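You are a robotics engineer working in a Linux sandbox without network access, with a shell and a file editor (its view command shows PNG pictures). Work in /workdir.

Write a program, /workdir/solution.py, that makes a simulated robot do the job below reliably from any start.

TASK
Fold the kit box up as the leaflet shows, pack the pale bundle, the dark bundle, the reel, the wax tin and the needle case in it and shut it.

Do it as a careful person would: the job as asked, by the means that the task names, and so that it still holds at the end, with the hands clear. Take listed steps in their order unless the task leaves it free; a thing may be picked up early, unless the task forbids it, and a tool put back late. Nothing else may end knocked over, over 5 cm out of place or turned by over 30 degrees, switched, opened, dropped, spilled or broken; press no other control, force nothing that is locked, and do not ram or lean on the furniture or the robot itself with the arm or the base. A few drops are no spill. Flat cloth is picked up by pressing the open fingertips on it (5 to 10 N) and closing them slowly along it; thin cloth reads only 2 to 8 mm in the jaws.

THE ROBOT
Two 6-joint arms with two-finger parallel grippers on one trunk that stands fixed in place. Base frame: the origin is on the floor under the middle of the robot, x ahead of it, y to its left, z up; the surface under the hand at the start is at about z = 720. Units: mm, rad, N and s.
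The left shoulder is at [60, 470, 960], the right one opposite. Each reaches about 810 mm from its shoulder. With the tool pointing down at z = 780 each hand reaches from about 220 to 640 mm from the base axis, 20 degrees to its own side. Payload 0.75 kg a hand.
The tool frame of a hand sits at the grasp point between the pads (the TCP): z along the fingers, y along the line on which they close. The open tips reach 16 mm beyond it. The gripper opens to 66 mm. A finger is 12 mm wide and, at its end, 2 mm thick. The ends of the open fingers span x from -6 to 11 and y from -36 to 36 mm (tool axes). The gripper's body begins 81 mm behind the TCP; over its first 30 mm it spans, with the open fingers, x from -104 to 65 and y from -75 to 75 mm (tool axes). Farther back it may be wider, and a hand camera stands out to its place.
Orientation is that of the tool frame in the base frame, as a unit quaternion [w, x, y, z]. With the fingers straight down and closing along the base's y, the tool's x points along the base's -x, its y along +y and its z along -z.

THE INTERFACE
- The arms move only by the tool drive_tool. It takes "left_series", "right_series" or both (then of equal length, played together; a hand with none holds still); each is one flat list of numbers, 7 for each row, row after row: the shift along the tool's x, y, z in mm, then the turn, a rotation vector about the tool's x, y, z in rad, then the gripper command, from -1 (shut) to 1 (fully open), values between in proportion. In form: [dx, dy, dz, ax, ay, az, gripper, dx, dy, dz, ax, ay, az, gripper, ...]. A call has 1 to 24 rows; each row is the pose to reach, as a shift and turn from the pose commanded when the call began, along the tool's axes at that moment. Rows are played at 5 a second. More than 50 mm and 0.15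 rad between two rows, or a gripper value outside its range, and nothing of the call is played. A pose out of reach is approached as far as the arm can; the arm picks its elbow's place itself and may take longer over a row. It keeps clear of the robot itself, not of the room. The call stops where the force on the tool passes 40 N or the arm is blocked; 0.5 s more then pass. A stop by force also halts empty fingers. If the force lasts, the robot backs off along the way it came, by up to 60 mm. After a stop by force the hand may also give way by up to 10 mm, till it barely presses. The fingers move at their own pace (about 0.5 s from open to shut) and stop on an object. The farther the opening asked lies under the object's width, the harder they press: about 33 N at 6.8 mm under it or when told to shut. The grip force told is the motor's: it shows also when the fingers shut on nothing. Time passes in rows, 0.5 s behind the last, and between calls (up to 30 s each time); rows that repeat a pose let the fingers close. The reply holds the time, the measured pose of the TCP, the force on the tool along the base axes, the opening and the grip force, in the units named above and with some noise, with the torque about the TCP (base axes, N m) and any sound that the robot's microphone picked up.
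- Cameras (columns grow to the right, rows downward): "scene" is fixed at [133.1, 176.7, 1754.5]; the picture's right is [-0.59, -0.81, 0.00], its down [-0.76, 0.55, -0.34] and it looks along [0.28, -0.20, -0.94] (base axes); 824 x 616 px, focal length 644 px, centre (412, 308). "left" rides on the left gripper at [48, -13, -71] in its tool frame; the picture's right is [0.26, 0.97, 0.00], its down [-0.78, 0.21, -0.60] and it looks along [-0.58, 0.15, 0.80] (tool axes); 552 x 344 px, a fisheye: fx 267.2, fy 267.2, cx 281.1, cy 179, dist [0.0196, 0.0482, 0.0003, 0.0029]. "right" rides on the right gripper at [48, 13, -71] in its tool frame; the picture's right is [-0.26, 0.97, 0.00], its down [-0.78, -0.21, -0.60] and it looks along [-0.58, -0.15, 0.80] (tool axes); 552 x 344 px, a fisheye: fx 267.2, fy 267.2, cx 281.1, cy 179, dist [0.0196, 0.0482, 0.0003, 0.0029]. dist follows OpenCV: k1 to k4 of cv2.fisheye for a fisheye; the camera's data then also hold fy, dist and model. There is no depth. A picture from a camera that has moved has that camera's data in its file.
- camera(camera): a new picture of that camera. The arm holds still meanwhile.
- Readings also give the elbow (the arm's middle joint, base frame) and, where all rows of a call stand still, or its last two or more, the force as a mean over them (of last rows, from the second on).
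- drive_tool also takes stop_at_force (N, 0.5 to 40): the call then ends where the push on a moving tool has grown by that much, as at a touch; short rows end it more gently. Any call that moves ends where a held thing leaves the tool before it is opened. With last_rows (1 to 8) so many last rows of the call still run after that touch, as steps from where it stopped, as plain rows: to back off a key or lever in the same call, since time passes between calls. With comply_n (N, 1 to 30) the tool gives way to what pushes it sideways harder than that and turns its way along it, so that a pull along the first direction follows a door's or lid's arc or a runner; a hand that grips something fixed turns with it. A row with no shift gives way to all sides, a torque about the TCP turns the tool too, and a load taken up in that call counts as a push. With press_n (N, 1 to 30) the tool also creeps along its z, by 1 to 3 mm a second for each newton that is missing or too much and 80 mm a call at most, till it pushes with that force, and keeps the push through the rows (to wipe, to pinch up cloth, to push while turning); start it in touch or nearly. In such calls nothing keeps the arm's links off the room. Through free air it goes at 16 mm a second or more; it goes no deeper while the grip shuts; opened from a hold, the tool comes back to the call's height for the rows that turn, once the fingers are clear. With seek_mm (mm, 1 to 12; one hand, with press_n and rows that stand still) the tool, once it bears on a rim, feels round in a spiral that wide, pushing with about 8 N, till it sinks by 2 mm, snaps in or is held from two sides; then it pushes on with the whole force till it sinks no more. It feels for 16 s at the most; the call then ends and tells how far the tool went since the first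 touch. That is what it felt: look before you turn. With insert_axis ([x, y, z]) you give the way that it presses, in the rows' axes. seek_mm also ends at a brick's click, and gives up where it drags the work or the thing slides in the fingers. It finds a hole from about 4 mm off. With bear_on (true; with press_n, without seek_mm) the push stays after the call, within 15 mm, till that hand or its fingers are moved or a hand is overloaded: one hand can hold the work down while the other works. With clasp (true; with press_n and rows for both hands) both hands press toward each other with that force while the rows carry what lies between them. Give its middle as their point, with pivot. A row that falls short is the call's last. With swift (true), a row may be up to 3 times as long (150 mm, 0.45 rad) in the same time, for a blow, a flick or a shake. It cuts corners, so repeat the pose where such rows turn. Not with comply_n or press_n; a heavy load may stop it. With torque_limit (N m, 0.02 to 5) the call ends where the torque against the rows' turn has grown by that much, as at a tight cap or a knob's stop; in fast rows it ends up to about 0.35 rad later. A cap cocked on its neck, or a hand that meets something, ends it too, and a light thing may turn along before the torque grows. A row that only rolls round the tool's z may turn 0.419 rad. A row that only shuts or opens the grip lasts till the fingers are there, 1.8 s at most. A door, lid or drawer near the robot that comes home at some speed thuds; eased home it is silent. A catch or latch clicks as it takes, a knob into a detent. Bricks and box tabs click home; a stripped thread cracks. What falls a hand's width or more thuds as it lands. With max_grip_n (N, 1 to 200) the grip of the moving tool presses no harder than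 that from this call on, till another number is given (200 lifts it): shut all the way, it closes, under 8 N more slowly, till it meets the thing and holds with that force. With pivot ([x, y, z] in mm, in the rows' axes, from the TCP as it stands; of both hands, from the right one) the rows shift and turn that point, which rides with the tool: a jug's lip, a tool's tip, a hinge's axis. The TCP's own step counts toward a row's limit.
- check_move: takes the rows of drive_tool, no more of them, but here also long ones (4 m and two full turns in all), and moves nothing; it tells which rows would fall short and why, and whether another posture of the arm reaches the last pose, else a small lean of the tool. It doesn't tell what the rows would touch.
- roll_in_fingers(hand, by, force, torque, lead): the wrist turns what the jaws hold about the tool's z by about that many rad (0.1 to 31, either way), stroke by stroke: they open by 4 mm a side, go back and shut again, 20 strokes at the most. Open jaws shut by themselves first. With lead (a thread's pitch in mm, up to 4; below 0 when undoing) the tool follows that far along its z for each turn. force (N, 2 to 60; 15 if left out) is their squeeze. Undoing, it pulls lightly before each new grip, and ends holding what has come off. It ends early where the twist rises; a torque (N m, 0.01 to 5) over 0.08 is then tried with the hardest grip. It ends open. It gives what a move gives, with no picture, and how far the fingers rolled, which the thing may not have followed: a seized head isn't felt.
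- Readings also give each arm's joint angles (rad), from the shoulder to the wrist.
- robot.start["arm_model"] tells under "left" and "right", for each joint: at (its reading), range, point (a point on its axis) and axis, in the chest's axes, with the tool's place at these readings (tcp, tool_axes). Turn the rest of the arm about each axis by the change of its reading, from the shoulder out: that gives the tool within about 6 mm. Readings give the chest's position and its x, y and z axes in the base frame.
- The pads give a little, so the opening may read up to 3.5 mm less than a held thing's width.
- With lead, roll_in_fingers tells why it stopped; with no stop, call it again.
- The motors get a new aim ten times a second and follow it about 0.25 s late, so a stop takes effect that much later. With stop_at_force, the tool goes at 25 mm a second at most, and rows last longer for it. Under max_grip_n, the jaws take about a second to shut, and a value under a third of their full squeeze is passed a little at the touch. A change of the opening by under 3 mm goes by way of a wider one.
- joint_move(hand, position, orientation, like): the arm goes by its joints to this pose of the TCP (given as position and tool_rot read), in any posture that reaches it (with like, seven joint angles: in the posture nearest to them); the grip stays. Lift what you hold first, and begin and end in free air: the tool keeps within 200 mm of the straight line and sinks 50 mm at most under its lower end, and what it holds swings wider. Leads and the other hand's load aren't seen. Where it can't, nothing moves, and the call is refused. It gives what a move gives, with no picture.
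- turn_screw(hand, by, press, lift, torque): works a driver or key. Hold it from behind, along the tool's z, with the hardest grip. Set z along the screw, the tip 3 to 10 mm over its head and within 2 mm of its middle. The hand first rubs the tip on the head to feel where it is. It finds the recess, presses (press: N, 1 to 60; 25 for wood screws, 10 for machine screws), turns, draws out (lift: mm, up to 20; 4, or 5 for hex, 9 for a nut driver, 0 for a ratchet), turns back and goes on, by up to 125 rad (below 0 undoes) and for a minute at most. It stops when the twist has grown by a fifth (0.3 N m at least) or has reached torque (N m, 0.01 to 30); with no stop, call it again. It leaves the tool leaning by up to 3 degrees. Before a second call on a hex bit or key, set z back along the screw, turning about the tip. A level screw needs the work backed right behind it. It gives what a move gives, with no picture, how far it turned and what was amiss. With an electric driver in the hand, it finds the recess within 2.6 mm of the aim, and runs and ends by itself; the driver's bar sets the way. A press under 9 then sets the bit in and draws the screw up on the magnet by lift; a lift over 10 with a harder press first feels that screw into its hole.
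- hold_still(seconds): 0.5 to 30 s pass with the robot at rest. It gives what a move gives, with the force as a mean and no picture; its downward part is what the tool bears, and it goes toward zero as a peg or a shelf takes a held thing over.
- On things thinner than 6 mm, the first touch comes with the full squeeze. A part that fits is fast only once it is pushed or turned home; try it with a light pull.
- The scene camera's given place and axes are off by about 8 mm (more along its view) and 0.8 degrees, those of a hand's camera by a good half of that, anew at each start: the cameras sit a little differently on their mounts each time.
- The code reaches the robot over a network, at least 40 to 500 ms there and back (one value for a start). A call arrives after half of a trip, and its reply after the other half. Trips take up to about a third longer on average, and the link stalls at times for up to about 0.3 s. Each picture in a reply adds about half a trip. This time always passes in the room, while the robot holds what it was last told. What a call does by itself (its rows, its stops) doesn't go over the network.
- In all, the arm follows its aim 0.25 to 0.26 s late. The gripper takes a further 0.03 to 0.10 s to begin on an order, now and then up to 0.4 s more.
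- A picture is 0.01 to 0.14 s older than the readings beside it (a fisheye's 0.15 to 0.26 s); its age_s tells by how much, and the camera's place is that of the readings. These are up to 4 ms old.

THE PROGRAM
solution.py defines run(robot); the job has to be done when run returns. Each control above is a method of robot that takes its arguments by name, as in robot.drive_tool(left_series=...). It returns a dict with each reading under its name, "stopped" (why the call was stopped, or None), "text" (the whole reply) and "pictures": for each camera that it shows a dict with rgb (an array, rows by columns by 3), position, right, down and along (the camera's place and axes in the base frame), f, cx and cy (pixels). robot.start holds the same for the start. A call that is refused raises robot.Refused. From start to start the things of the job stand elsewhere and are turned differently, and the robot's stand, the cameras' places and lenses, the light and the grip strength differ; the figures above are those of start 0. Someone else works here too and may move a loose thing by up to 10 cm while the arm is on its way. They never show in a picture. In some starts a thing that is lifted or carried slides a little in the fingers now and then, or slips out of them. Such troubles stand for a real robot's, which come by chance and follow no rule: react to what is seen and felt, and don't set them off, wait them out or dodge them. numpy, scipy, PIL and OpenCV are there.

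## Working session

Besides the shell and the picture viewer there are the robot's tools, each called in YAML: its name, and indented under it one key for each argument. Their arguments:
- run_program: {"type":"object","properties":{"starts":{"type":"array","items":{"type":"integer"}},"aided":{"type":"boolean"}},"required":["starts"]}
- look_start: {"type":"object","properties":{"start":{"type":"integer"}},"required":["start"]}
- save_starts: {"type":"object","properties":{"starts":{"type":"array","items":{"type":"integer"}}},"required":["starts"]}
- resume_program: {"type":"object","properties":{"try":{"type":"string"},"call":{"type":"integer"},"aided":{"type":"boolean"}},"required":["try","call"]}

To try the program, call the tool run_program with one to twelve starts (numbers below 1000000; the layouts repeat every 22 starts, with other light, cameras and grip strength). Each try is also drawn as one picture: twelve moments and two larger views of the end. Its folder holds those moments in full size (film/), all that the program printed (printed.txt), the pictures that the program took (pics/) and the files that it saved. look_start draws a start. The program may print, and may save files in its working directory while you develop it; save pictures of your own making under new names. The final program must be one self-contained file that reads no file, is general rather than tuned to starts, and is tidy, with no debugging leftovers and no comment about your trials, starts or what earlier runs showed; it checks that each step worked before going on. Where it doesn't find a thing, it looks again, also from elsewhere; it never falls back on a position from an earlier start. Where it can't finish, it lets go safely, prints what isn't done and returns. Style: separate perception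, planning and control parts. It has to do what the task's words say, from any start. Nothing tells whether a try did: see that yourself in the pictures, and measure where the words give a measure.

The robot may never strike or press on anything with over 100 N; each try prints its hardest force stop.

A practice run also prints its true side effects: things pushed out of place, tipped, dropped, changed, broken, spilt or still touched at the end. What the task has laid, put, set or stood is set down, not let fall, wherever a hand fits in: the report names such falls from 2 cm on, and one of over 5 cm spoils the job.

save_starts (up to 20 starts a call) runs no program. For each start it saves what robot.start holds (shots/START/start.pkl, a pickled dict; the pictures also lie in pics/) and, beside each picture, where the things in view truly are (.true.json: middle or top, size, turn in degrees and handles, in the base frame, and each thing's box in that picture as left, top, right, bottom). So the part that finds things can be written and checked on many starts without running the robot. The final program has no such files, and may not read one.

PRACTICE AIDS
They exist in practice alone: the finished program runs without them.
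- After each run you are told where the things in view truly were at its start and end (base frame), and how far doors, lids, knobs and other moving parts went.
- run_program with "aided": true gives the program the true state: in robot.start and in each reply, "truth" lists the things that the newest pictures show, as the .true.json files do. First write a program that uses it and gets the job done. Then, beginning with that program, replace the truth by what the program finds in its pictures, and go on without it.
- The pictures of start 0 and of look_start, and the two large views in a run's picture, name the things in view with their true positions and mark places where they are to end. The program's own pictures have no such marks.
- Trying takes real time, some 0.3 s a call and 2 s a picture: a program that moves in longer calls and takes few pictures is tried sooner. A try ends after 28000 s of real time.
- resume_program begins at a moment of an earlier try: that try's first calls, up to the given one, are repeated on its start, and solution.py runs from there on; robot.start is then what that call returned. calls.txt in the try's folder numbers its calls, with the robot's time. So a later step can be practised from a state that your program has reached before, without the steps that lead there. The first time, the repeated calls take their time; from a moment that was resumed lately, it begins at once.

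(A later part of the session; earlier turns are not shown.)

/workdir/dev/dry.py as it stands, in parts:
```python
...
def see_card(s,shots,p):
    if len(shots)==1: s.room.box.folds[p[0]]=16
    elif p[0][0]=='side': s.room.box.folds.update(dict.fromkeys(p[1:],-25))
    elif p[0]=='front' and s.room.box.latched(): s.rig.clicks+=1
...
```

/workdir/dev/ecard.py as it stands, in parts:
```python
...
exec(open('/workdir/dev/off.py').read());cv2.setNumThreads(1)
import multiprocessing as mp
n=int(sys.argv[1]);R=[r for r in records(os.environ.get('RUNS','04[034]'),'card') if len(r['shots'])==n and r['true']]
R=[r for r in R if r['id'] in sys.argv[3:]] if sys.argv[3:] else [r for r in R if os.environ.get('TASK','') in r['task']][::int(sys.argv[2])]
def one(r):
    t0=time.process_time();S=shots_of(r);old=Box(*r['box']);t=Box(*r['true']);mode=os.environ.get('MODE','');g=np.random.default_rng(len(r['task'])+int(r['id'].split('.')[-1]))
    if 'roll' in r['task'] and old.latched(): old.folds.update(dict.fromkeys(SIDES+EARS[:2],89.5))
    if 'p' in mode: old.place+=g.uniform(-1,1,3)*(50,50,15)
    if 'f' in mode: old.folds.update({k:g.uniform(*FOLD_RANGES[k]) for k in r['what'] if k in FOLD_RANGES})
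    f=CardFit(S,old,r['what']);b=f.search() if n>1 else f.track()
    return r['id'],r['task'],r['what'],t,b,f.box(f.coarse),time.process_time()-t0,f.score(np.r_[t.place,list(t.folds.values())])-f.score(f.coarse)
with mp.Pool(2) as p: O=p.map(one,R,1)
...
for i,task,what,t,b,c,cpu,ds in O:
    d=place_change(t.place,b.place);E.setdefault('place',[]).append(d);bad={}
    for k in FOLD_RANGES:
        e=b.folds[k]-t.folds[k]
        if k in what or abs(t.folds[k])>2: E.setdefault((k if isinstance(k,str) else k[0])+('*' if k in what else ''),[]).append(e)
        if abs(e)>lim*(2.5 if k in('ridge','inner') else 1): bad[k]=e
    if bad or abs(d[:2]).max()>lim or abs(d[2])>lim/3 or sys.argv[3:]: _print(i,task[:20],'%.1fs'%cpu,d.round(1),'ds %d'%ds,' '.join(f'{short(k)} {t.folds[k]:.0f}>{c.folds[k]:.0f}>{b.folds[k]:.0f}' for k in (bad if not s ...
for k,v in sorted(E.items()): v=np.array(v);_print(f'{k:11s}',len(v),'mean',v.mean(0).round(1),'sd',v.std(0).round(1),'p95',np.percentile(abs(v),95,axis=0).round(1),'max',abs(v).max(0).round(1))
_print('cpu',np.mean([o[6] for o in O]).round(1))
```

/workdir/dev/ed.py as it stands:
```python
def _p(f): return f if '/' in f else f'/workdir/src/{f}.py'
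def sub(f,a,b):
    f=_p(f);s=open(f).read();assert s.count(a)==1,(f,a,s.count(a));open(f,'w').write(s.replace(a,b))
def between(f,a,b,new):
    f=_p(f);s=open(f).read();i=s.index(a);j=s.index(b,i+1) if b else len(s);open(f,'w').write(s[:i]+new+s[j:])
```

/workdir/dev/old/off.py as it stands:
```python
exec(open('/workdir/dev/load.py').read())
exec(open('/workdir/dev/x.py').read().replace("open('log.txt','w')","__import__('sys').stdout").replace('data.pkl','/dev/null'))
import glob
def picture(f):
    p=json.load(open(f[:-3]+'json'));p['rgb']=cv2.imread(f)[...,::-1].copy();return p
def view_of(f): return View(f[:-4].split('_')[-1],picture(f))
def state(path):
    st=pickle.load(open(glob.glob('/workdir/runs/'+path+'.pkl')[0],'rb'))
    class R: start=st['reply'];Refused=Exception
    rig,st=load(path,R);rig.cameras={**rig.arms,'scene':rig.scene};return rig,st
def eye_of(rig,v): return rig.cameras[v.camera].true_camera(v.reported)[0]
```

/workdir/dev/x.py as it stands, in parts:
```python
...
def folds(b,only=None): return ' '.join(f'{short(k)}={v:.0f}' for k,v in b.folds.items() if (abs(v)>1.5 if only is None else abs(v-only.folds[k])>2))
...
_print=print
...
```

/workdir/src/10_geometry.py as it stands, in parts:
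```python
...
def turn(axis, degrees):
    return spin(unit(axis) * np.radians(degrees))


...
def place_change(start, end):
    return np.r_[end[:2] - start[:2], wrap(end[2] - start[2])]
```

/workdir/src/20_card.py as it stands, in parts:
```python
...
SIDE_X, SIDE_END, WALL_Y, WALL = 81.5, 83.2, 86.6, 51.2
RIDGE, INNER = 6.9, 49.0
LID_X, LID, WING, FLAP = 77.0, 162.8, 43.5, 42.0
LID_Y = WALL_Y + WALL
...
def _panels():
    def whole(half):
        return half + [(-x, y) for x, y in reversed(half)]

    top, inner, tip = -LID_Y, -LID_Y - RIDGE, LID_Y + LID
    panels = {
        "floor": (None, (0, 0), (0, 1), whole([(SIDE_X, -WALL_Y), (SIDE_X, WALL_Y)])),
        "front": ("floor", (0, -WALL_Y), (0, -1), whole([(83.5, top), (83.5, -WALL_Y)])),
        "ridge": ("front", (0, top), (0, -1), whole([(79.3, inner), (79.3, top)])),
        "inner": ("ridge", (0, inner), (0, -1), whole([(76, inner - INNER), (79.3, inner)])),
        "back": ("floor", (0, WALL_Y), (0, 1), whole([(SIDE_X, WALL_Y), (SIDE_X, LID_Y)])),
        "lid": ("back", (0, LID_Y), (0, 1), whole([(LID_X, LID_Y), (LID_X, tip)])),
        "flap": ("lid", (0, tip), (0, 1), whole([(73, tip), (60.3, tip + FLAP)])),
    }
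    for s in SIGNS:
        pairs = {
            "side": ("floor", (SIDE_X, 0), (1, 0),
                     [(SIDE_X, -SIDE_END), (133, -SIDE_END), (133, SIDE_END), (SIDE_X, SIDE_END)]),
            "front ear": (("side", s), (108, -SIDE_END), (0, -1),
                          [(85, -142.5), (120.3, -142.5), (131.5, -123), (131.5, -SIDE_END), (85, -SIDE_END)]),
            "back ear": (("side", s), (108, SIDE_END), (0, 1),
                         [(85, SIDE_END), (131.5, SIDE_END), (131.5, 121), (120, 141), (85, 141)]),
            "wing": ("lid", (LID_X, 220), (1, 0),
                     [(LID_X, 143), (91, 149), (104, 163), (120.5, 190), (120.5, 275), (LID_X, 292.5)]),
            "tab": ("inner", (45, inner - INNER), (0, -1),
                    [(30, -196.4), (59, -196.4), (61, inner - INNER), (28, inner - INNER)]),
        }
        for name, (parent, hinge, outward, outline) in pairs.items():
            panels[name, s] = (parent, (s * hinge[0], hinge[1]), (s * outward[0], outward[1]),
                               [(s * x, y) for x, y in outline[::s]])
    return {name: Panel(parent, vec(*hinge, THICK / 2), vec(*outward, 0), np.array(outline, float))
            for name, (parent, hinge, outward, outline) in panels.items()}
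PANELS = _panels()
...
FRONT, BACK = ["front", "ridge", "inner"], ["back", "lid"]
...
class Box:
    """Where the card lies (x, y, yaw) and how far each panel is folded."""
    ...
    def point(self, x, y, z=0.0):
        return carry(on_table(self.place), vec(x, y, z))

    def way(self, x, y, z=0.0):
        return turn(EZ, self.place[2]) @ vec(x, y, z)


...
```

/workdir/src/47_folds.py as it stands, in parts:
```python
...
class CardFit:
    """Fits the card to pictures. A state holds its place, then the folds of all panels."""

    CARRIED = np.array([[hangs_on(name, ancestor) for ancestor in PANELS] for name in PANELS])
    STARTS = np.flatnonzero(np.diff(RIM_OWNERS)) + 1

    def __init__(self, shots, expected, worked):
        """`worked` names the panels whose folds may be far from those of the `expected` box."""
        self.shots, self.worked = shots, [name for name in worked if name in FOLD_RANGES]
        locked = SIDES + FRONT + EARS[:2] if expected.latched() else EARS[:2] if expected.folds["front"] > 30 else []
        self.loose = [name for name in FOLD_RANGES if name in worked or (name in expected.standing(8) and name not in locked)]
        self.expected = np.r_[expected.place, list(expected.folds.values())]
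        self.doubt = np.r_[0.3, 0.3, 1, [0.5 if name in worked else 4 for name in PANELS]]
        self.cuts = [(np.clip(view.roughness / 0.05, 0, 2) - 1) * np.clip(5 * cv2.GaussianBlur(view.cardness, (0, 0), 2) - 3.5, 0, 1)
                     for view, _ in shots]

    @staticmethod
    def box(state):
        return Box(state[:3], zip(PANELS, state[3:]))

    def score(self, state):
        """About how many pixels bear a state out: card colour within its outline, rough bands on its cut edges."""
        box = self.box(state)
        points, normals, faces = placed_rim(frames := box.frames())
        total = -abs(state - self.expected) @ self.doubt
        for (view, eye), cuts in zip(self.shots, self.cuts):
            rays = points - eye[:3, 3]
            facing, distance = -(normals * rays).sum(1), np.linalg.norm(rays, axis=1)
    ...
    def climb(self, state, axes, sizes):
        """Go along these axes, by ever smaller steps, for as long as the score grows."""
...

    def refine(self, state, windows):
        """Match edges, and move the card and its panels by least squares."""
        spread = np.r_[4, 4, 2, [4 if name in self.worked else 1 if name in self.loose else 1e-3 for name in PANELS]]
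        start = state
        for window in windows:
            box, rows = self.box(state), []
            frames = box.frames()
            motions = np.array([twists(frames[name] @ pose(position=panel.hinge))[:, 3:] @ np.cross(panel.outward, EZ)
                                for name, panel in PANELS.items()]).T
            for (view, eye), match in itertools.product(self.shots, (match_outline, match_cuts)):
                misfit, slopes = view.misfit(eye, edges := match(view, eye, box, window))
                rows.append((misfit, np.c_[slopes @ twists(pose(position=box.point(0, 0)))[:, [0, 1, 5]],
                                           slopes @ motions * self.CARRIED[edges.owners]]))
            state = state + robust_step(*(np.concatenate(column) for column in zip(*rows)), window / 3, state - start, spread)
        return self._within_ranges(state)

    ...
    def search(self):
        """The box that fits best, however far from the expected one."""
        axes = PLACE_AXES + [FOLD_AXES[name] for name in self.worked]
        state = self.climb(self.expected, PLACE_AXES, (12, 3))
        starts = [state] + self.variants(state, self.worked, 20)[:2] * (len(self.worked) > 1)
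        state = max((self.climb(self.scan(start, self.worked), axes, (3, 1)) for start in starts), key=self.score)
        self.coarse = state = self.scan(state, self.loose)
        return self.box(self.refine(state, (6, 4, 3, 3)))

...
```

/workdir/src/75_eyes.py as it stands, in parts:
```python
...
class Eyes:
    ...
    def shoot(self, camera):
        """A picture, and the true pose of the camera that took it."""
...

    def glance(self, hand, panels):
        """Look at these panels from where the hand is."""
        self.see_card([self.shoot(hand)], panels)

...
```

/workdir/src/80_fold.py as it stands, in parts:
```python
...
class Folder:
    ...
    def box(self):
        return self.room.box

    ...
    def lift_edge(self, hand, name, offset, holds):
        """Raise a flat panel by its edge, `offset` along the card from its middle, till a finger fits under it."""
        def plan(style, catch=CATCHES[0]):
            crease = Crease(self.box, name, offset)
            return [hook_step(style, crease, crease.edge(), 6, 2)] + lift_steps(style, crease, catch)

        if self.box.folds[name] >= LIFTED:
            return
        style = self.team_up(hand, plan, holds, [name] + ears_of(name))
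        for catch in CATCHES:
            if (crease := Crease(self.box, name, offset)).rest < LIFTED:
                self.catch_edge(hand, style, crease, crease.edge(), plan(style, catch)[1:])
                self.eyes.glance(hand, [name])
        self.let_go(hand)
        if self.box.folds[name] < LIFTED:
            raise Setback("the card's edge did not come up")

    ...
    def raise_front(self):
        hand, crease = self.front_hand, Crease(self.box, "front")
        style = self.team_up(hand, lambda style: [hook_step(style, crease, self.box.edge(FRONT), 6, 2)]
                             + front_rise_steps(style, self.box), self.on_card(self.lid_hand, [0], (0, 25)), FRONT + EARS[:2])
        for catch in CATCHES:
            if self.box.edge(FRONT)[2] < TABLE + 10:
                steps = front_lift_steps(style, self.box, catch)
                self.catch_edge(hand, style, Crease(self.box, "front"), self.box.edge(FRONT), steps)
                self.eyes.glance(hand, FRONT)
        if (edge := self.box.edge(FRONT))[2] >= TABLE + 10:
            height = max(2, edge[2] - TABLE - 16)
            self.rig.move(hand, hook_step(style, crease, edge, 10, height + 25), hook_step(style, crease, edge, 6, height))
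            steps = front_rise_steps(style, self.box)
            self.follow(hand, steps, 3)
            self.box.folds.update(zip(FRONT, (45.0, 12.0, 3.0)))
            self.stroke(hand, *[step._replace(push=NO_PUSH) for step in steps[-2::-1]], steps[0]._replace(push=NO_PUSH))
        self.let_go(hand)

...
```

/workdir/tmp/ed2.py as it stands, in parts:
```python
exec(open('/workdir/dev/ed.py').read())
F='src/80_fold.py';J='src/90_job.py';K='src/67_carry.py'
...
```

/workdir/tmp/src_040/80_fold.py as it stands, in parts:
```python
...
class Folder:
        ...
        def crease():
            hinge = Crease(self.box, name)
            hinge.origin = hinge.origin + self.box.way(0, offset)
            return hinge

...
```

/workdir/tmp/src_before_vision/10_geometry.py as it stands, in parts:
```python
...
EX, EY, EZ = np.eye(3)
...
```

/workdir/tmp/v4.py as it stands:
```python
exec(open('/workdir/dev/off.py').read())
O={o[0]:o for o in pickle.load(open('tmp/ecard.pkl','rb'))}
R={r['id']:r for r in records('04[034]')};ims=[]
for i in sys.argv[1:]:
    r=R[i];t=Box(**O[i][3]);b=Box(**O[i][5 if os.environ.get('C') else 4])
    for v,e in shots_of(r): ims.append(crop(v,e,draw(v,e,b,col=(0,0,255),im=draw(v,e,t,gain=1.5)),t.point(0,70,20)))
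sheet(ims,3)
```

```bash
cd /workdir; grep -n "\bWING\b\|\bFLAP\b" src/*.py | cut -c1-160; cat > tmp/ed1.py <<'E'
exec(open('/workdir/dev/ed.py').read())
sub('20_card','LID_X, LID, WING, FLAP = 77.0, 162.8, 43.5, 42.0','LID_X, LID, WING, FLAP = 77.0, 162.8, 42.7, 42.5')
sub('20_card','(133, -SIDE_END), (133, SIDE_END)','(132.5, -SIDE_END), (132.5, SIDE_END)')
sub('20_card','[(85, -142.5), (120.3, -142.5), (131.5, -123), (131.5, -SIDE_END), (85, -SIDE_END)]','[(85, -143.1), (120.5, -143.1), (130.7, -123), (130.7, -SIDE_END), (85, -SIDE_END)]')
sub('20_card','[(85, SIDE_END), (131.5, SIDE_END), (131.5, 121), (120, 141), (85, 141)]','[(85, SIDE_END), (130.7, SIDE_END), (130.7, 121), (120.5, 141), (85, 141)]')
sub('20_card','[(LID_X, 143), (91, 149), (104, 163), (120.5, 190), (120.5, 275), (LID_X, 292.5)]','[(LID_X, 142.8), (91.2, 148.5), (104.3, 162.7), (LID_X + WING, 189), (LID_X + WING, 276.9), (LID_X, 294.1)]')
sub('20_card','whole([(73, tip), (60.3, tip + FLAP)])','whole([(72.5, tip), (60.2, tip + FLAP)])')
sub('80_fold','self.eyes.glance(hand, FRONT)','self.eyes.glance(hand, "front")')
sub('80_fold','self.eyes.glance(hand, [name])','self.eyes.glance(hand, name)')
sub('75_eyes','''    def glance(self, hand, panels):
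        """Look at these panels from where the hand is."""
        self.see_card([self.shoot(hand)], panels)''','''    def glance(self, hand, name):
        """Look at a panel from where the hand is."""
        self.see_card([self.shoot(hand)], [name])''')
between('47_folds','    def refine(','            box, rows =','''    def refine(self, state, windows, spread, start):
        """Match edges, and move the card and its panels by least squares; they keep within about `spread` of `start`."""
        for window in windows:
''')
between('47_folds','        return self.box(self.refine(state, (6',None,'''        spread = np.r_[4, 4, 2, [4 if name in self.worked else 1 if name in self.loose else 1e-3 for name in PANELS]]
        return self.box(self.refine(state, (6, 4, 3, 3), spread, state))

    def track(self):
        """The box that fits best, if it was held down and only the worked panels have moved."""
        spread = np.r_[P['x'], P['y'], P['yaw'], [10 if name in self.worked else 1e-3 for name in PANELS]]
        starts = [self.expected + fold * (spread == 10) for fold in P['starts']]
        states = [self.refine(start, P['w'], spread, self.expected) for start in starts]
        self.coarse = states[0]
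        return self.box(max(states, key=self.score))
''')
sub('/workdir/dev/ecard.py',"    f=CardFit(","    if n==1 and 'front' in r['what']: r['what']=['front'];t.folds.update(front=t.folds['front']+.54*t.folds['ridge']+.46*t.folds['inner'],ridge=old.folds['ridge'],inner=old.folds['inner'])\n    f=CardFit(")
sub('/workdir/dev/ecard.py',"import multiprocessing as mp","import multiprocessing as mp\nP=dict(x=.6,y=.3,yaw=.2,starts=(0,),w=(14,10,6,4,3));P.update(eval('dict(%s)'%os.environ.get('P','')))")
sub('/workdir/dev/ecard.py',"        if k in what or abs(t.folds[k])>2:","        if n==1 and k not in what: continue\n        if k in what or abs(t.folds[k])>2:")
sub('/workdir/dev/ecard.py',"    if bad or abs(d[:2]).max()>lim or abs(d[2])>lim/3 or sys.argv[3:]:","    if (bad or abs(d[:2]).max()>lim or abs(d[2])>lim/3 or sys.argv[3:]) and (shown:=shown+1)<int(os.environ.get('MAX',25)):")
sub('/workdir/dev/ecard.py',"E={};","E={};shown=0;")
sub('/workdir/dev/ecard.py',"_print('cpu',","_print('bad',shown,'cpu',")
E
python3 tmp/ed1.py; LIM=5 python3 dev/ecard.py 1 2
```

```text
src/20_card.py:8:LID_X, LID, WING, FLAP = 77.0, 162.8, 43.5, 42.0
src/20_card.py:27:        "flap": ("lid", (0, tip), (0, 1), whole([(73, tip), (60.3, tip + FLAP)])),
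040.110.6 fold side -1 0.1s [-2.8  2.8 -1.8] ds 1393 
040.116.6 fold side -1 0.1s [-3.3  1.4 -1.8] ds 2826 
040.117.2 fold side -1 0.1s [-3.4  2.  -2.1] ds 2669 sL 12>0>0
040.117.6 fold side +1 0.1s [0.2 1.4 0.2] ds -63 sR 18>12>12
040.119.5 fold side -1 0.1s [-2.8  1.2 -1.7] ds 2421 
040.119.10 fold side -1 0.1s [-4.   2.5 -1.8] ds 3218 
040.119.20 fold side -1 0.1s [-3.6  1.6 -2.2] ds 3331 
040.119.27 fold side -1 0.1s [-5.   1.7 -2.5] ds 4258 
040.121.5 fold side -1 0.1s [-3.4  0.9 -1.9] ds 2895 
040.121.13 fold side -1 0.1s [-3.5  0.3 -1.9] ds 2945 
040.121.17 fold side -1 0.1s [-3.8  0.7 -2.2] ds 3158 
040.121.19 fold side -1 0.1s [-3.3  0.5 -2. ] ds 2760 
040.121.25 fold side -1 0.1s [-3.7  1.  -2. ] ds 3000 
040.123.4 fold side -1 0.1s [-5.2  2.8 -2.3] ds 4207 
040.123.9 fold side +1 0.1s [2.1 2.7 0.8] ds 247 sR 8>0>0
040.123.25 fold wing -1 0.1s [26.9 15.8 19. ] ds 32668 
040.125.9 fold side -1 0.1s [-2.9  2.  -2.1] ds 3034 
040.125.14 fold side -1 0.1s [-4.2  1.4 -2.3] ds 3773 
040.125.16 fold side -1 0.1s [-3.7  0.6 -1.8] ds 3190 
040.125.18 fold side -1 0.1s [-3.9  0.2 -2.1] ds 3432 
040.125.23 fold side -1 0.1s [-3.9  1.5 -2.3] ds 3476 
040.125.25 fold side -1 0.1s [-5.1  0.4 -3.6] ds 4717 
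040.125.31 fold side -1 0.1s [-4.   0.9 -2.3] ds 3502 
040.126.5 fold side -1 0.1s [-4.8 -0.1 -2.6] ds 4538 
flap*       7 mean -1.0 sd 4.9 p95 9.8 max 12.9
front*      16 mean -0.2 sd 1.1 p95 1.9 max 3.3
place       350 mean [ 1.  -1.6  0.5] sd [4.9 7.7 2.4] p95 [10.1  9.4  5.7] max [ 28.3 130.2  19. ]
side*       175 mean -0.5 sd 2.0 p95 4.0 max 13.6
wing*       140 mean 1.5 sd 3.5 p95 7.3 max 18.4
bad 117 cpu 0.1
```

```bash
cd /workdir; cat > tmp/ed1.py <<'E'
exec(open('/workdir/dev/ed.py').read())
between('47_folds','    def track(',None,'''    def track(self):
        """The box that fits best, if it was held down while one panel was pushed toward its crease."""
        name, = self.worked
        pushed = abs(self.box(self.expected).way(*PANELS[name].outward)[:2])
        spread = np.r_[P['y'] + P['x'] * pushed ** 4, P['yaw'], [10 if other_name == name else 1e-3 for other_name in PANELS]]
        start = self.climb(self.expected, [int(pushed.argmax()), 2], (3, 1))
        states = [self.refine(start + fold * (spread == 10), P['w'], spread, self.expected) for fold in P['starts']]
        self.coarse = start
        return self.box(max(states, key=self.score))
''')
sub('/workdir/dev/ecard.py',"x=.6,y=.3,yaw=.2","x=3,y=.3,yaw=1.5")
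E
python3 tmp/ed1.py; LIM=6 python3 dev/ecard.py 1 2;  for p in "starts=(0,12)" "starts=(0,12),y=.15" "starts=(0,12),y=.6"  "starts=(0,12),w=(8,5,3,2)"; do echo $p; P=$p MAX=0 LIM=6 python3 dev/ecard.py 1 2; done
```

```text
starts=(0,12)
starts=(0,12),y=.15
starts=(0,12),y=.6
starts=(0,12),w=(8,5,3,2)multiprocessing.pool.RemoteTraceback: 
"""
Traceback (most recent call last):
  File "/workdir/dev/ecard.py", line 14, in one
    f=CardFit(S,old,r['what']);b=f.search() if n>1 else f.track()
                                                        ~~~~~~~^^
  File "/workdir/src/47_folds.py", line 107, in track
    name, = self.worked
    ^^^^^
ValueError: not enough values to unpack (expected 1, got 0)
"""

The above exception was the direct cause of the following exception:

Traceback (most recent call last):
  File "/workdir/dev/ecard.py", line 16, in <module>
    with mp.Pool(2) as p: O=p.map(one,R,1)
                            ~~~~~^^^^^^^^^
ValueError: not enough values to unpack (expected 1, got 0)
multiprocessing.pool.RemoteTraceback: 
"""
Traceback (most recent call last):
  File "/workdir/dev/ecard.py", line 14, in one
    f=CardFit(S,old,r['what']);b=f.search() if n>1 else f.track()
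                                                        ~~~~~~~^^
  File "/workdir/src/47_folds.py", line 107, in track
    name, = self.worked
    ^^^^^
ValueError: not enough values to unpack (expected 1, got 0)
"""

The above exception was the direct cause of the following exception:

Traceback (most recent call last):
  File "/workdir/dev/ecard.py", line 16, in <module>
    with mp.Pool(2) as p: O=p.map(one,R,1)
                            ~~~~~^^^^^^^^^
ValueError: not enough values to unpack (expected 1, got 0)
multiprocessing.pool.RemoteTraceback: 
"""
Traceback (most recent call last):
  File "/workdir/dev/ecard.py", line 14, in one
    f=CardFit(S,old,r['what']);b=f.search() if n>1 else f.track()
                                                        ~~~~~~~^^
  File "/workdir/src/47_folds.py", line 107, in track
    name, = self.worked
    ^^^^^
ValueError: not enough values to unpack (expected 1, got 0)
"""

The above exception was the direct cause of the following exception:

Traceback (most recent call last):
  File "/workdir/dev/ecard.py", line 16, in <module>
    with mp.Pool(2) as p: O=p.map(one,R,1)
                            ~~~~~^^^^^^^^^
ValueError: not enough values to unpack (expected 1, got 0)
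multiprocessing.pool.RemoteTraceback: 
"""
Traceback (most recent call last):
  File "/workdir/dev/ecard.py", line 14, in one
    f=CardFit(S,old,r['what']);b=f.search() if n>1 else f.track()
                                                        ~~~~~~~^^
  File "/workdir/src/47_folds.py", line 107, in track
    name, = self.worked
    ^^^^^
ValueError: not enough values to unpack (expected 1, got 0)
"""

The above exception was the direct cause of the following exception:

Traceback (most recent call last):
  File "/workdir/dev/ecard.py", line 16, in <module>
    with mp.Pool(2) as p: O=p.map(one,R,1)
                            ~~~~~^^^^^^^^^
ValueError: not enough values to unpack (expected 1, got 0)
multiprocessing.pool.RemoteTraceback: 
"""
Traceback (most recent call last):
  File "/workdir/dev/ecard.py", line 14, in one
    f=CardFit(S,old,r['what']);b=f.search() if n>1 else f.track()
                                                        ~~~~~~~^^
  File "/workdir/src/47_folds.py", line 107, in track
    name, = self.worked
    ^^^^^
ValueError: not enough values to unpack (expected 1, got 0)
"""

The above exception was the direct cause of the following exception:

Traceback (most recent call last):
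  File "/workdir/dev/ecard.py", line 16, in <module>
    with mp.Pool(2) as p: O=p.map(one,R,1)
                            ~~~~~^^^^^^^^^
ValueError: not enough values to unpack (expected 1, got 0)
```

```bash
cd /workdir; sed -i "s/if len(r\['shots'\])==n and r\['true'\]\]/if len(r['shots'])==n and r['true'] and (n>1 or r['what'] and r['what'][0] in FOLD_RANGES)]/" dev/ecard.py; (LIM=6 python3 dev/ecard.py 1 2;  for p in "starts=(0,12)" "starts=(0,12),y=.15" "starts=(0,12),y=.6"  "starts=(0,12),w=(8,5,3,2)"; do echo $p; P=$p MAX=0 LIM=6 python3 dev/ecard.py 1 2; done) 2>&1 | tail -n 60
```

```text
040.116.19 raise the front wall 0.1s [-2.1 -0.3  2.1] ds 436 
040.123.25 fold wing -1 0.1s [35.9 15.8 13.5] ds 6809 wL 0>0>40
043.137.12 fold side -1 0.1s [-0.7  0.  -0.1] ds 47 sL 16>3>7
044.157.13 bring 0.1s [ 0.6 -0.1 -0. ] ds -181 sL 0>0>8
044.157.26 bring 0.1s [ 8.1 -3.1  1.7] ds 2909 
044.157.28 bring 0.1s [ 6.4 -3.6  1.5] ds 691 
044.157.30 bring 0.1s [ 8.  -5.6  1.9] ds 1431 
044.157.34 bring 0.1s [ 9.  -8.6  2.7] ds 768 wL 1>0>16
044.157.40 bring 0.1s [  5.5 -15.6   3.8] ds 748 
044.164.28 bring 0.1s [ 18.6 -11.2   4.3] ds 7158 
044.164.30 bring 0.1s [ 9.8 -6.6  2.2] ds 2453 
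044.164.36 bring 0.1s [ 5.8 -8.7  2.4] ds 91 
044.179.27 bring 0.1s [ 1.4 -1.6  0.4] ds 1337 wL 1>1>7
044.179.31 bring 0.1s [ 2.3 -2.   0.5] ds 371 wL 1>0>8
044.179.41 bring 0.1s [ 4.3 -6.3  1.4] ds 165 wL -0>0>8
044.186.31 bring 0.1s [12.3 -6.1  3.1] ds 2324 
044.186.33 bring 0.1s [-3.6 -7.8  0. ] ds 1712 
044.186.41 bring 0.1s [ 3.2 -6.6  1.4] ds 926 wL 0>1>6
044.201.26 bring 0.1s [17.  -2.9  4.4] ds 2243 
044.201.28 bring 0.1s [1.3 0.4 0.2] ds -182 wL 1>0>8
044.201.30 bring 0.1s [10.5 -7.2  2.6] ds 1878 wL 0>0>7
044.201.32 bring 0.1s [ 5.9 -5.4  1.5] ds -67 wL 0>1>8
044.201.34 bring 0.1s [ 5.4 -9.3  2.1] ds 323 wL 1>0>12
044.201.40 bring 0.1s [  2.9 -12.6   2.5] ds 1916 
flap*       7 mean 0.8 sd 0.7 p95 2.1 max 2.5
front*      16 mean -0.0 sd 1.3 p95 2.8 max 3.4
place       339 mean [ 1.2 -0.8  0.4] sd [3.8 3.  1.1] p95 [8.1 7.3 2.5] max [35.9 16.2 13.5]
side*       177 mean 0.4 sd 1.7 p95 4.0 max 8.9
wing*       139 mean 2.0 sd 4.8 p95 9.4 max 40.4
bad 42 cpu 0.1
starts=(0,12)
flap*       7 mean 0.8 sd 0.7 p95 2.1 max 2.4
front*      16 mean -0.1 sd 1.1 p95 2.1 max 3.4
place       339 mean [ 1.2 -0.8  0.4] sd [3.8 3.  1.1] p95 [8.  7.3 2.5] max [35.9 16.2 14.1]
side*       177 mean 0.4 sd 1.7 p95 4.0 max 8.9
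wing*       139 mean 2.0 sd 5.1 p95 9.5 max 45.5
bad 41 cpu 0.1
starts=(0,12),y=.15
flap*       7 mean 0.9 sd 0.7 p95 2.1 max 2.5
front*      16 mean -0.2 sd 1.1 p95 2.1 max 3.4
place       339 mean [ 1.3 -0.9  0.4] sd [3.8 3.1 1.2] p95 [8.  7.4 2.5] max [35.7 16.2 14.1]
side*       177 mean 0.5 sd 1.7 p95 4.1 max 8.9
wing*       139 mean 2.4 sd 5.5 p95 10.9 max 45.7
bad 46 cpu 0.1
starts=(0,12),y=.6
flap*       7 mean 0.8 sd 0.8 p95 2.1 max 2.5
front*      16 mean -0.1 sd 1.0 p95 2.0 max 3.0
place       339 mean [ 1.  -0.7  0.3] sd [3.6 2.7 1.1] p95 [5.7 6.3 2.1] max [36.5 16.1 14.2]
side*       177 mean 0.3 sd 1.5 p95 3.0 max 8.9
wing*       139 mean 1.7 sd 4.8 p95 10.1 max 45.3
bad 29 cpu 0.1
starts=(0,12),w=(8,5,3,2)
flap*       7 mean 0.8 sd 0.8 p95 2.1 max 2.4
front*      16 mean -0.1 sd 1.3 p95 2.6 max 3.1
place       339 mean [ 1.4 -0.9  0.4] sd [4.1 3.1 1.1] p95 [8.3 8.  2.7] max [38.  16.2 12.1]
side*       177 mean 0.4 sd 1.7 p95 4.0 max 9.6
wing*       139 mean 2.3 sd 4.6 p95 10.3 max 29.3
bad 45 cpu 0.1
```

```bash
cd /workdir; cat > tmp/ed1.py <<'E'
exec(open('/workdir/dev/ed.py').read())
sub('47_folds','''        self.expected = np.r_[expected.place, list(expected.folds.values())]
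''','''        self.pivot = PANELS[worked[0]].hinge * EY
        self.expected = self.state(expected)
''')
sub('47_folds','''    @staticmethod
    def box(state):
        return Box(state[:3], zip(PANELS, state[3:]))
''','''    def state(self, box):
        return np.r_[box.point(*self.pivot)[:2], box.place[2], list(box.folds.values())]

    def box(self, state):
        return Box((*(state[:2] - (turn(EZ, state[2]) @ self.pivot)[:2]), state[2]), zip(PANELS, state[3:]))
''')
sub('47_folds','position=box.point(0, 0)','position=box.point(*self.pivot)')
sub('47_folds','A state holds its place, then the folds of all panels.','A state holds the place of a pivot near the worked panels, the yaw, then all folds.')
sub('/workdir/dev/ecard.py',"np.r_[t.place,list(t.folds.values())]","f.state(t)")
sub('/workdir/dev/ecard.py',"    d=place_change(t.place,b.place);","    d=place_change(t.place,b.place)\n    if n==1: y=PANELS[what[0]].hinge[1];d[:2]=(b.point(0,y)-t.point(0,y))[:2]\n    ")
sub('/workdir/dev/ecard.py',"x=3,y=.3,","x=3,y=.6,")
E
python3 tmp/ed1.py; (LIM=6 python3 dev/ecard.py 1 2;  for p in "y=.3" "y=1.2" "y=1.2,starts=(0,12)"; do echo $p; P=$p MAX=0 LIM=6 python3 dev/ecard.py 1 2; done) 2>&1 | tail -n 60
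```

```text
040.123.25 fold wing -1 0.1s [-44.3  30.   19. ] ds 6621 
043.137.12 fold side -1 0.1s [-0.7  0.1 -0.1] ds 47 sL 16>3>7
044.157.11 bring 0.1s [ 0.9 -0.8 -0.1] ds -332 sL 1>1>7
044.157.13 bring 0.1s [ 0.6 -0.1 -0. ] ds -181 sL 0>0>7
044.157.40 bring 0.1s [-6.8 -0.3  1.8] ds 924 wL 0>0>20
044.164.34 bring 0.1s [-2.9  3.   2.5] ds 3088 
044.201.40 bring 0.1s [-7.  -1.8  0.1] ds 1042 
044.201.44 bring 0.1s [-6.1 -1.4  0.2] ds 692 wL 0>0>25
044.201.50 bring 0.1s [-6.1  0.3  0.4] ds 908 wL 1>1>24
044.267.26 bring 0.1s [3.2 3.5 4.9] ds 13 
044.267.38 bring 0.1s [-8.5  0.6  0.5] ds 1756 
flap*       7 mean 0.8 sd 0.9 p95 2.1 max 2.5
front*      16 mean -0.6 sd 1.2 p95 3.2 max 3.4
place       339 mean [-0.2  0.2  0.1] sd [2.6 1.8 1.1] p95 [1.4 1.7 0.3] max [44.3 30.  19. ]
side*       177 mean 0.3 sd 1.5 p95 2.9 max 9.1
wing*       139 mean 0.6 sd 3.4 p95 2.9 max 24.5
bad 11 cpu 0.1
y=.3
flap*       7 mean 0.3 sd 1.6 p95 2.7 max 2.8
front*      16 mean -0.7 sd 1.1 p95 2.6 max 3.5
place       339 mean [-0.3  0.3  0.1] sd [2.7 1.9 1.1] p95 [2.1 2.3 0.4] max [44.3 30.  19. ]
side*       177 mean 0.4 sd 1.7 p95 4.0 max 8.9
wing*       139 mean 0.3 sd 2.9 p95 2.4 max 26.0
bad 13 cpu 0.1
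y=1.2
flap*       7 mean 0.8 sd 0.8 p95 2.1 max 2.5
front*      16 mean -0.3 sd 1.1 p95 2.5 max 3.0
place       339 mean [-0.1  0.   0.1] sd [2.6 1.8 1.1] p95 [1.4 1.5 0.2] max [44.3 30.  19. ]
side*       177 mean 0.1 sd 1.2 p95 1.5 max 9.2
wing*       139 mean 0.3 sd 2.0 p95 1.8 max 22.0
bad 7 cpu 0.1
y=1.2,starts=(0,12)
flap*       7 mean 0.8 sd 0.8 p95 2.1 max 2.5
front*      16 mean -0.3 sd 1.1 p95 2.5 max 3.0
place       339 mean [-0.   0.   0.1] sd [1.4 1.9 1. ] p95 [1.4 1.5 0.2] max [20.5 31.2 18.5]
side*       177 mean 0.1 sd 1.2 p95 1.5 max 9.2
wing*       139 mean 1.1 sd 5.6 p95 2.8 max 50.8
bad 8 cpu 0.1
```

```bash
cd /workdir; sed -i 's/\[int(pushed.argmax()), 2\], (3, 1))/P.get("axes") or [int(pushed.argmax()), 2], (3, 1))/' src/47_folds.py; (for p in "y=2,x=0" "y=2,x=0,axes=[0,1,2]" "y=4,x=0,yaw=2"; do echo $p; P=$p LIM=4 python3 dev/ecard.py 1 1; done) 2>&1 | tail -n 80
```

```text
y=2,x=0
040.123.25 fold wing -1 0.1s [-44.3  30.   19. ] ds 6621 
043.135.9 fold side -1 0.1s [ 0.1 -0.4 -0.1] ds -55 sL 13>2>6
043.137.12 fold side -1 0.1s [-0.6  0.3 -0.1] ds 47 sL 16>3>7
043.140.17 raise the front wall 0.1s [ 0.5  1.3 -0.3] ds -2078 front 15>0>9
044.157.8 bring 0.1s [ 0.8 -0.4  0. ] ds -217 sL 0>1>6
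044.157.9 bring 0.1s [ 0.7 -0.6  0. ] ds -242 sL 1>0>5
044.157.13 bring 0.1s [ 0.7 -0.5 -0.1] ds -181 sL 0>0>7
044.208.19 bring 0.1s [ 0.2  0.  -0. ] ds -375 sL 0>1>4
044.208.22 bring 0.1s [-0.6 -0.4  0. ] ds -26 sL 12>1>8
044.223.39 bring 0.1s [-3.9 -0.8  0.6] ds 1513 wL 0>1>8
flap*       15 mean 1.0 sd 0.8 p95 2.3 max 2.5
front*      28 mean -0.2 sd 1.5 p95 2.5 max 6.3
place       678 mean [ 0.  -0.1  0. ] sd [1.8 1.4 0.7] p95 [1.  1.8 0.2] max [44.3 30.  19. ]
side*       355 mean 0.0 sd 1.1 p95 1.5 max 8.5
wing*       280 mean 0.1 sd 0.8 p95 1.4 max 7.8
bad 10 cpu 0.1
y=2,x=0,axes=[0,1,2]
040.123.25 fold wing -1 0.1s [-44.3  30.   19. ] ds -11 
043.135.9 fold side -1 0.1s [ 0.1 -0.3 -0.1] ds -101 sL 13>2>6
043.137.12 fold side -1 0.1s [-0.6  0.4 -0.1] ds 19 sL 16>3>7
043.140.17 raise the front wall 0.1s [ 0.5  1.3 -0.3] ds -2084 front 15>0>9
044.157.8 bring 0.1s [ 0.8 -0.4  0. ] ds -161 sL 0>1>5
044.157.9 bring 0.1s [ 0.7 -0.6  0. ] ds -10 sL 1>0>5
044.157.10 bring 0.1s [ 0.2  1.7 -0.1] ds -263 sL 1>1>6
044.157.13 bring 0.1s [ 0.7 -0.4 -0. ] ds -32 sL 0>0>7
044.208.19 bring 0.1s [ 0.2  0.  -0. ] ds -273 sL 0>1>4
044.208.22 bring 0.1s [-0.6 -0.4  0. ] ds 65 sL 12>1>8
044.223.39 bring 0.1s [-3.9 -0.8  0.6] ds 115 wL 0>1>8
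flap*       15 mean 1.0 sd 0.8 p95 2.3 max 2.5
front*      28 mean -0.2 sd 1.5 p95 2.5 max 6.3
place       678 mean [ 0.  -0.1  0. ] sd [1.8 1.4 0.7] p95 [1.  1.8 0.2] max [44.3 30.  19. ]
side*       355 mean 0.0 sd 1.1 p95 1.5 max 8.8
wing*       280 mean 0.1 sd 0.9 p95 1.4 max 7.9
bad 11 cpu 0.1
y=4,x=0,yaw=2
040.117.13 raise the front wall 0.1s [-4.1  0.2  0. ] ds -327 
040.123.18 raise the front wall 0.1s [-4.1  0.2 -0.2] ds 1804 
040.123.25 fold wing -1 0.1s [-44.3  30.   19. ] ds 6621 
043.135.9 fold side -1 0.1s [ 0.1 -0.5 -0.1] ds -55 sL 13>2>6
043.135.16 raise the front wall 0.1s [ 4.1  0.7 -0.1] ds 1247 
043.137.12 fold side -1 0.1s [-0.7  0.4 -0.1] ds 47 sL 16>3>7
043.140.17 raise the front wall 0.1s [ 0.5  1.3 -0.3] ds -2078 front 15>0>9
043.150.13 raise the front wall 0.1s [4.  0.1 0.6] ds 1612 
044.157.8 bring 0.1s [ 0.9 -0.7 -0. ] ds -217 sL 0>1>7
044.157.9 bring 0.1s [ 0.8 -0.6  0. ] ds -242 sL 1>0>6
044.157.11 bring 0.1s [ 0.6  0.1 -0.1] ds -332 sL 1>1>6
044.157.13 bring 0.1s [ 0.7 -0.7 -0. ] ds -181 sL 0>0>6
044.157.14 bring 0.1s [ 1.  -0.6 -0.1] ds -376 sL 0>0>5
044.186.36 bring 0.1s [-2.7 -4.3 -2.6] ds -329 
044.208.19 bring 0.1s [0.2 0.  0. ] ds -375 sL 0>1>4
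044.208.22 bring 0.1s [-0.5 -0.5 -0. ] ds -26 sL 12>1>8
044.245.2 bring 0.1s [ 0.3 -8.   0. ] ds 122 sL 0>0>5
flap*       15 mean 1.0 sd 0.8 p95 2.3 max 2.5
front*      28 mean -0.1 sd 1.6 p95 2.8 max 6.4
place       678 mean [ 0.  -0.1  0. ] sd [1.8 1.5 0.7] p95 [1.  2.2 0.2] max [44.3 30.  19. ]
side*       355 mean 0.1 sd 1.2 p95 1.9 max 9.2
wing*       280 mean 0.1 sd 0.7 p95 1.4 max 3.4
bad 17 cpu 0.1
```

```bash
cd /workdir; cat > tmp/ed1.py <<'E'
exec(open('/workdir/dev/ed.py').read())
between('47_folds','    def track(',None,'''    def track(self):
        """The box that fits best, if it was held down and the worked panels have moved but little."""
        spread = np.r_[2, 2, 1.5, [10 if name in self.worked else 1e-3 for name in PANELS]]
        self.coarse = state = self.climb(self.expected, PLACE_AXES, (3, 1))
        return self.box(self.refine(state, (14, 10, 6, 4, 3), spread, self.expected))
''')
E
python3 tmp/ed1.py; time LIM=3.5 MAX=40 timeout 570 python3 dev/ecard.py 3 2 2>&1 | tail -n 70
```

```text
040.110.20 roll the front wall  3.9s [-0.3  0.3 -0. ] ds 302 inner 101>89>90
040.110.30 raise the back wall 2.8s [0.2 0.1 0.1] ds -686 ridge 80>89>89 inner 99>90>90 back 0>6>11 lid 23>15>9 flap 42>55>53 wR 93>99>97
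040.116.23 seat the tabs 2.9s [-0.3  0.  -0. ] ds -151 ridge 90>78>71 inner 89>100>101
040.116.47 shut the lid 4.0s [-0.3 -0.8  0.2] ds 862 back 22>18>18 lid 22>21>27 beL 96>84>85 beR 85>75>80
040.116.57 shut the lid 3.1s [ 9.5 97.   0. ] ds 24916 back 23>11>9 lid 42>90>93 flap 54>20>16 wL 87>81>81 beR 85>42>42
040.117.15 raise the front wall 3.6s [-0.4 -0.4  0. ] ds -776 feR 89>80>80
040.117.17 seat the tabs 2.9s [-0.3 -0.4  0. ] ds -603 ridge 90>21>32 inner 89>102>103
040.117.29 bring the card withi 1.0s [-0.2 -0.6 -0.2] ds -267 wR 95>108>107
040.117.31 bring the card withi 0.9s [-0.5 -0.7 -0.5] ds -656 flap 44>39>39
040.123.20 roll the front wall  3.4s [-0.3 -0.  -0. ] ds 258 inner 102>89>89
040.123.30 fold wing -1 1.0s [ 0.1 -0.1 -0.1] ds 6 wL 0>0>4
040.131.23 roll the front wall  3.4s [-0.7 -0.2 -0.1] ds 101 ridge 78>9>10
040.131.34 raise the back wall 3.3s [-0.8  0.   0.1] ds -517 flap 41>51>51
040.131.36 raise the back wall 3.6s [-0.7 -0.  -0.1] ds -224 flap 41>48>48
040.131.38 raise the back wall 3.4s [-0.8 -0.2 -0.1] ds -390 flap 41>45>45
040.131.40 raise the back wall 2.9s [-0.5  0.2  0.2] ds 73 lid 14>3>11
043.133.22 roll the front wall  3.5s [0.  0.7 0. ] ds 349 ridge 78>57>55
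043.135.18 roll the front wall  3.1s [ 0.4  0.3 -0.1] ds 84 ridge 78>54>48 inner 101>89>88
043.137.22 seat the tabs 3.4s [-0.8 -0.1 -0.2] ds -65 ridge 89>54>48 inner 90>108>108
043.140.20 seat the tabs 3.0s [ 0.1  0.3 -0.1] ds -72 ridge 89>47>45
043.141.18 seat the tabs 3.2s [-0.7 -0.5 -0.1] ds -387 ridge 90>77>72 inner 90>101>102
043.141.42 shut the lid 4.4s [-0.8 -0.6  0. ] ds 720 wR 98>111>111
043.141.48 shut the lid 2.6s [ -1.5 -11.3  -0.3] ds 7563 back 53>5>0 lid 53>99>99 flap 26>2>0 beR 102>90>91
043.142.26 roll the front wall  3.5s [0.1 0.  0. ] ds -229 inner 101>89>89
043.144.19 roll the front wall  2.9s [-0.6 -0.  -0.1] ds -290 inner 101>89>89
043.144.60 shut the lid 2.6s [-1.3 -0.1 -0.1] ds -443 lid 95>87>84 beR 90>108>108
043.146.19 roll the front wall  2.4s [-0.8  0.2 -0.1] ds 191 ridge 78>45>36
043.149.24 seat the tabs 3.3s [-0.3  0.2  0.2] ds 115 inner 88>36>37
043.149.34 raise the back wall 2.4s [-0.7  0.9 -0. ] ds -792 lid -1>12>3
043.150.16 seat the tabs 2.5s [-1.  -0.3 -0.1] ds -185 ridge 91>16>30 inner 88>102>104
043.152.17 seat the tabs 3.6s [-0.2  0.2 -0.2] ds -192 ridge 90>75>71 inner 89>105>105
back ear    257 mean 0.1 sd 3.2 p95 1.8 max 43.0
back ear*   49 mean 0.3 sd 0.8 p95 1.7 max 2.1
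back*       18 mean -3.7 sd 12.7 p95 20.2 max 52.5
flap        22 mean 1.3 sd 3.8 p95 9.3 max 11.3
flap*       15 mean -4.0 sd 11.3 p95 29.9 max 38.1
front       68 mean -0.0 sd 0.0 p95 0.1 max 0.2
front ear   256 mean -0.2 sd 0.7 p95 1.3 max 8.7
front ear*  51 mean -0.5 sd 1.0 p95 2.4 max 2.6
front*      24 mean -1.0 sd 1.0 p95 2.9 max 3.0
inner       68 mean -0.3 sd 1.5 p95 2.0 max 9.4
inner*      24 mean -0.1 sd 14.4 p95 17.8 max 51.2
lid         8 mean 0.4 sd 1.1 p95 2.0 max 2.2
lid*        18 mean 4.6 sd 16.2 p95 46.8 max 51.1
place       203 mean [-0.2  0.3 -0. ] sd [0.8 6.9 0.1] p95 [0.9 0.8 0.2] max [ 9.5 97.   0.5]
ridge       68 mean 0.3 sd 1.5 p95 2.1 max 9.6
ridge*      24 mean -16.1 sd 24.1 p95 60.6 max 68.2
side        274 mean 0.1 sd 0.4 p95 0.8 max 2.0
side*       34 mean 0.3 sd 0.6 p95 1.5 max 1.8
wing        77 mean 0.8 sd 2.2 p95 3.6 max 13.0
wing*       19 mean 0.2 sd 1.1 p95 1.7 max 3.7
bad 31 cpu 2.0
real	3m24.093s
user	6m36.034s
sys	0m4.373s
```

```bash
cd /workdir; python3 tmp/v4.py 043.144.60 043.141.48 040.117.29 040.117.15
```

```text
(no output)
```

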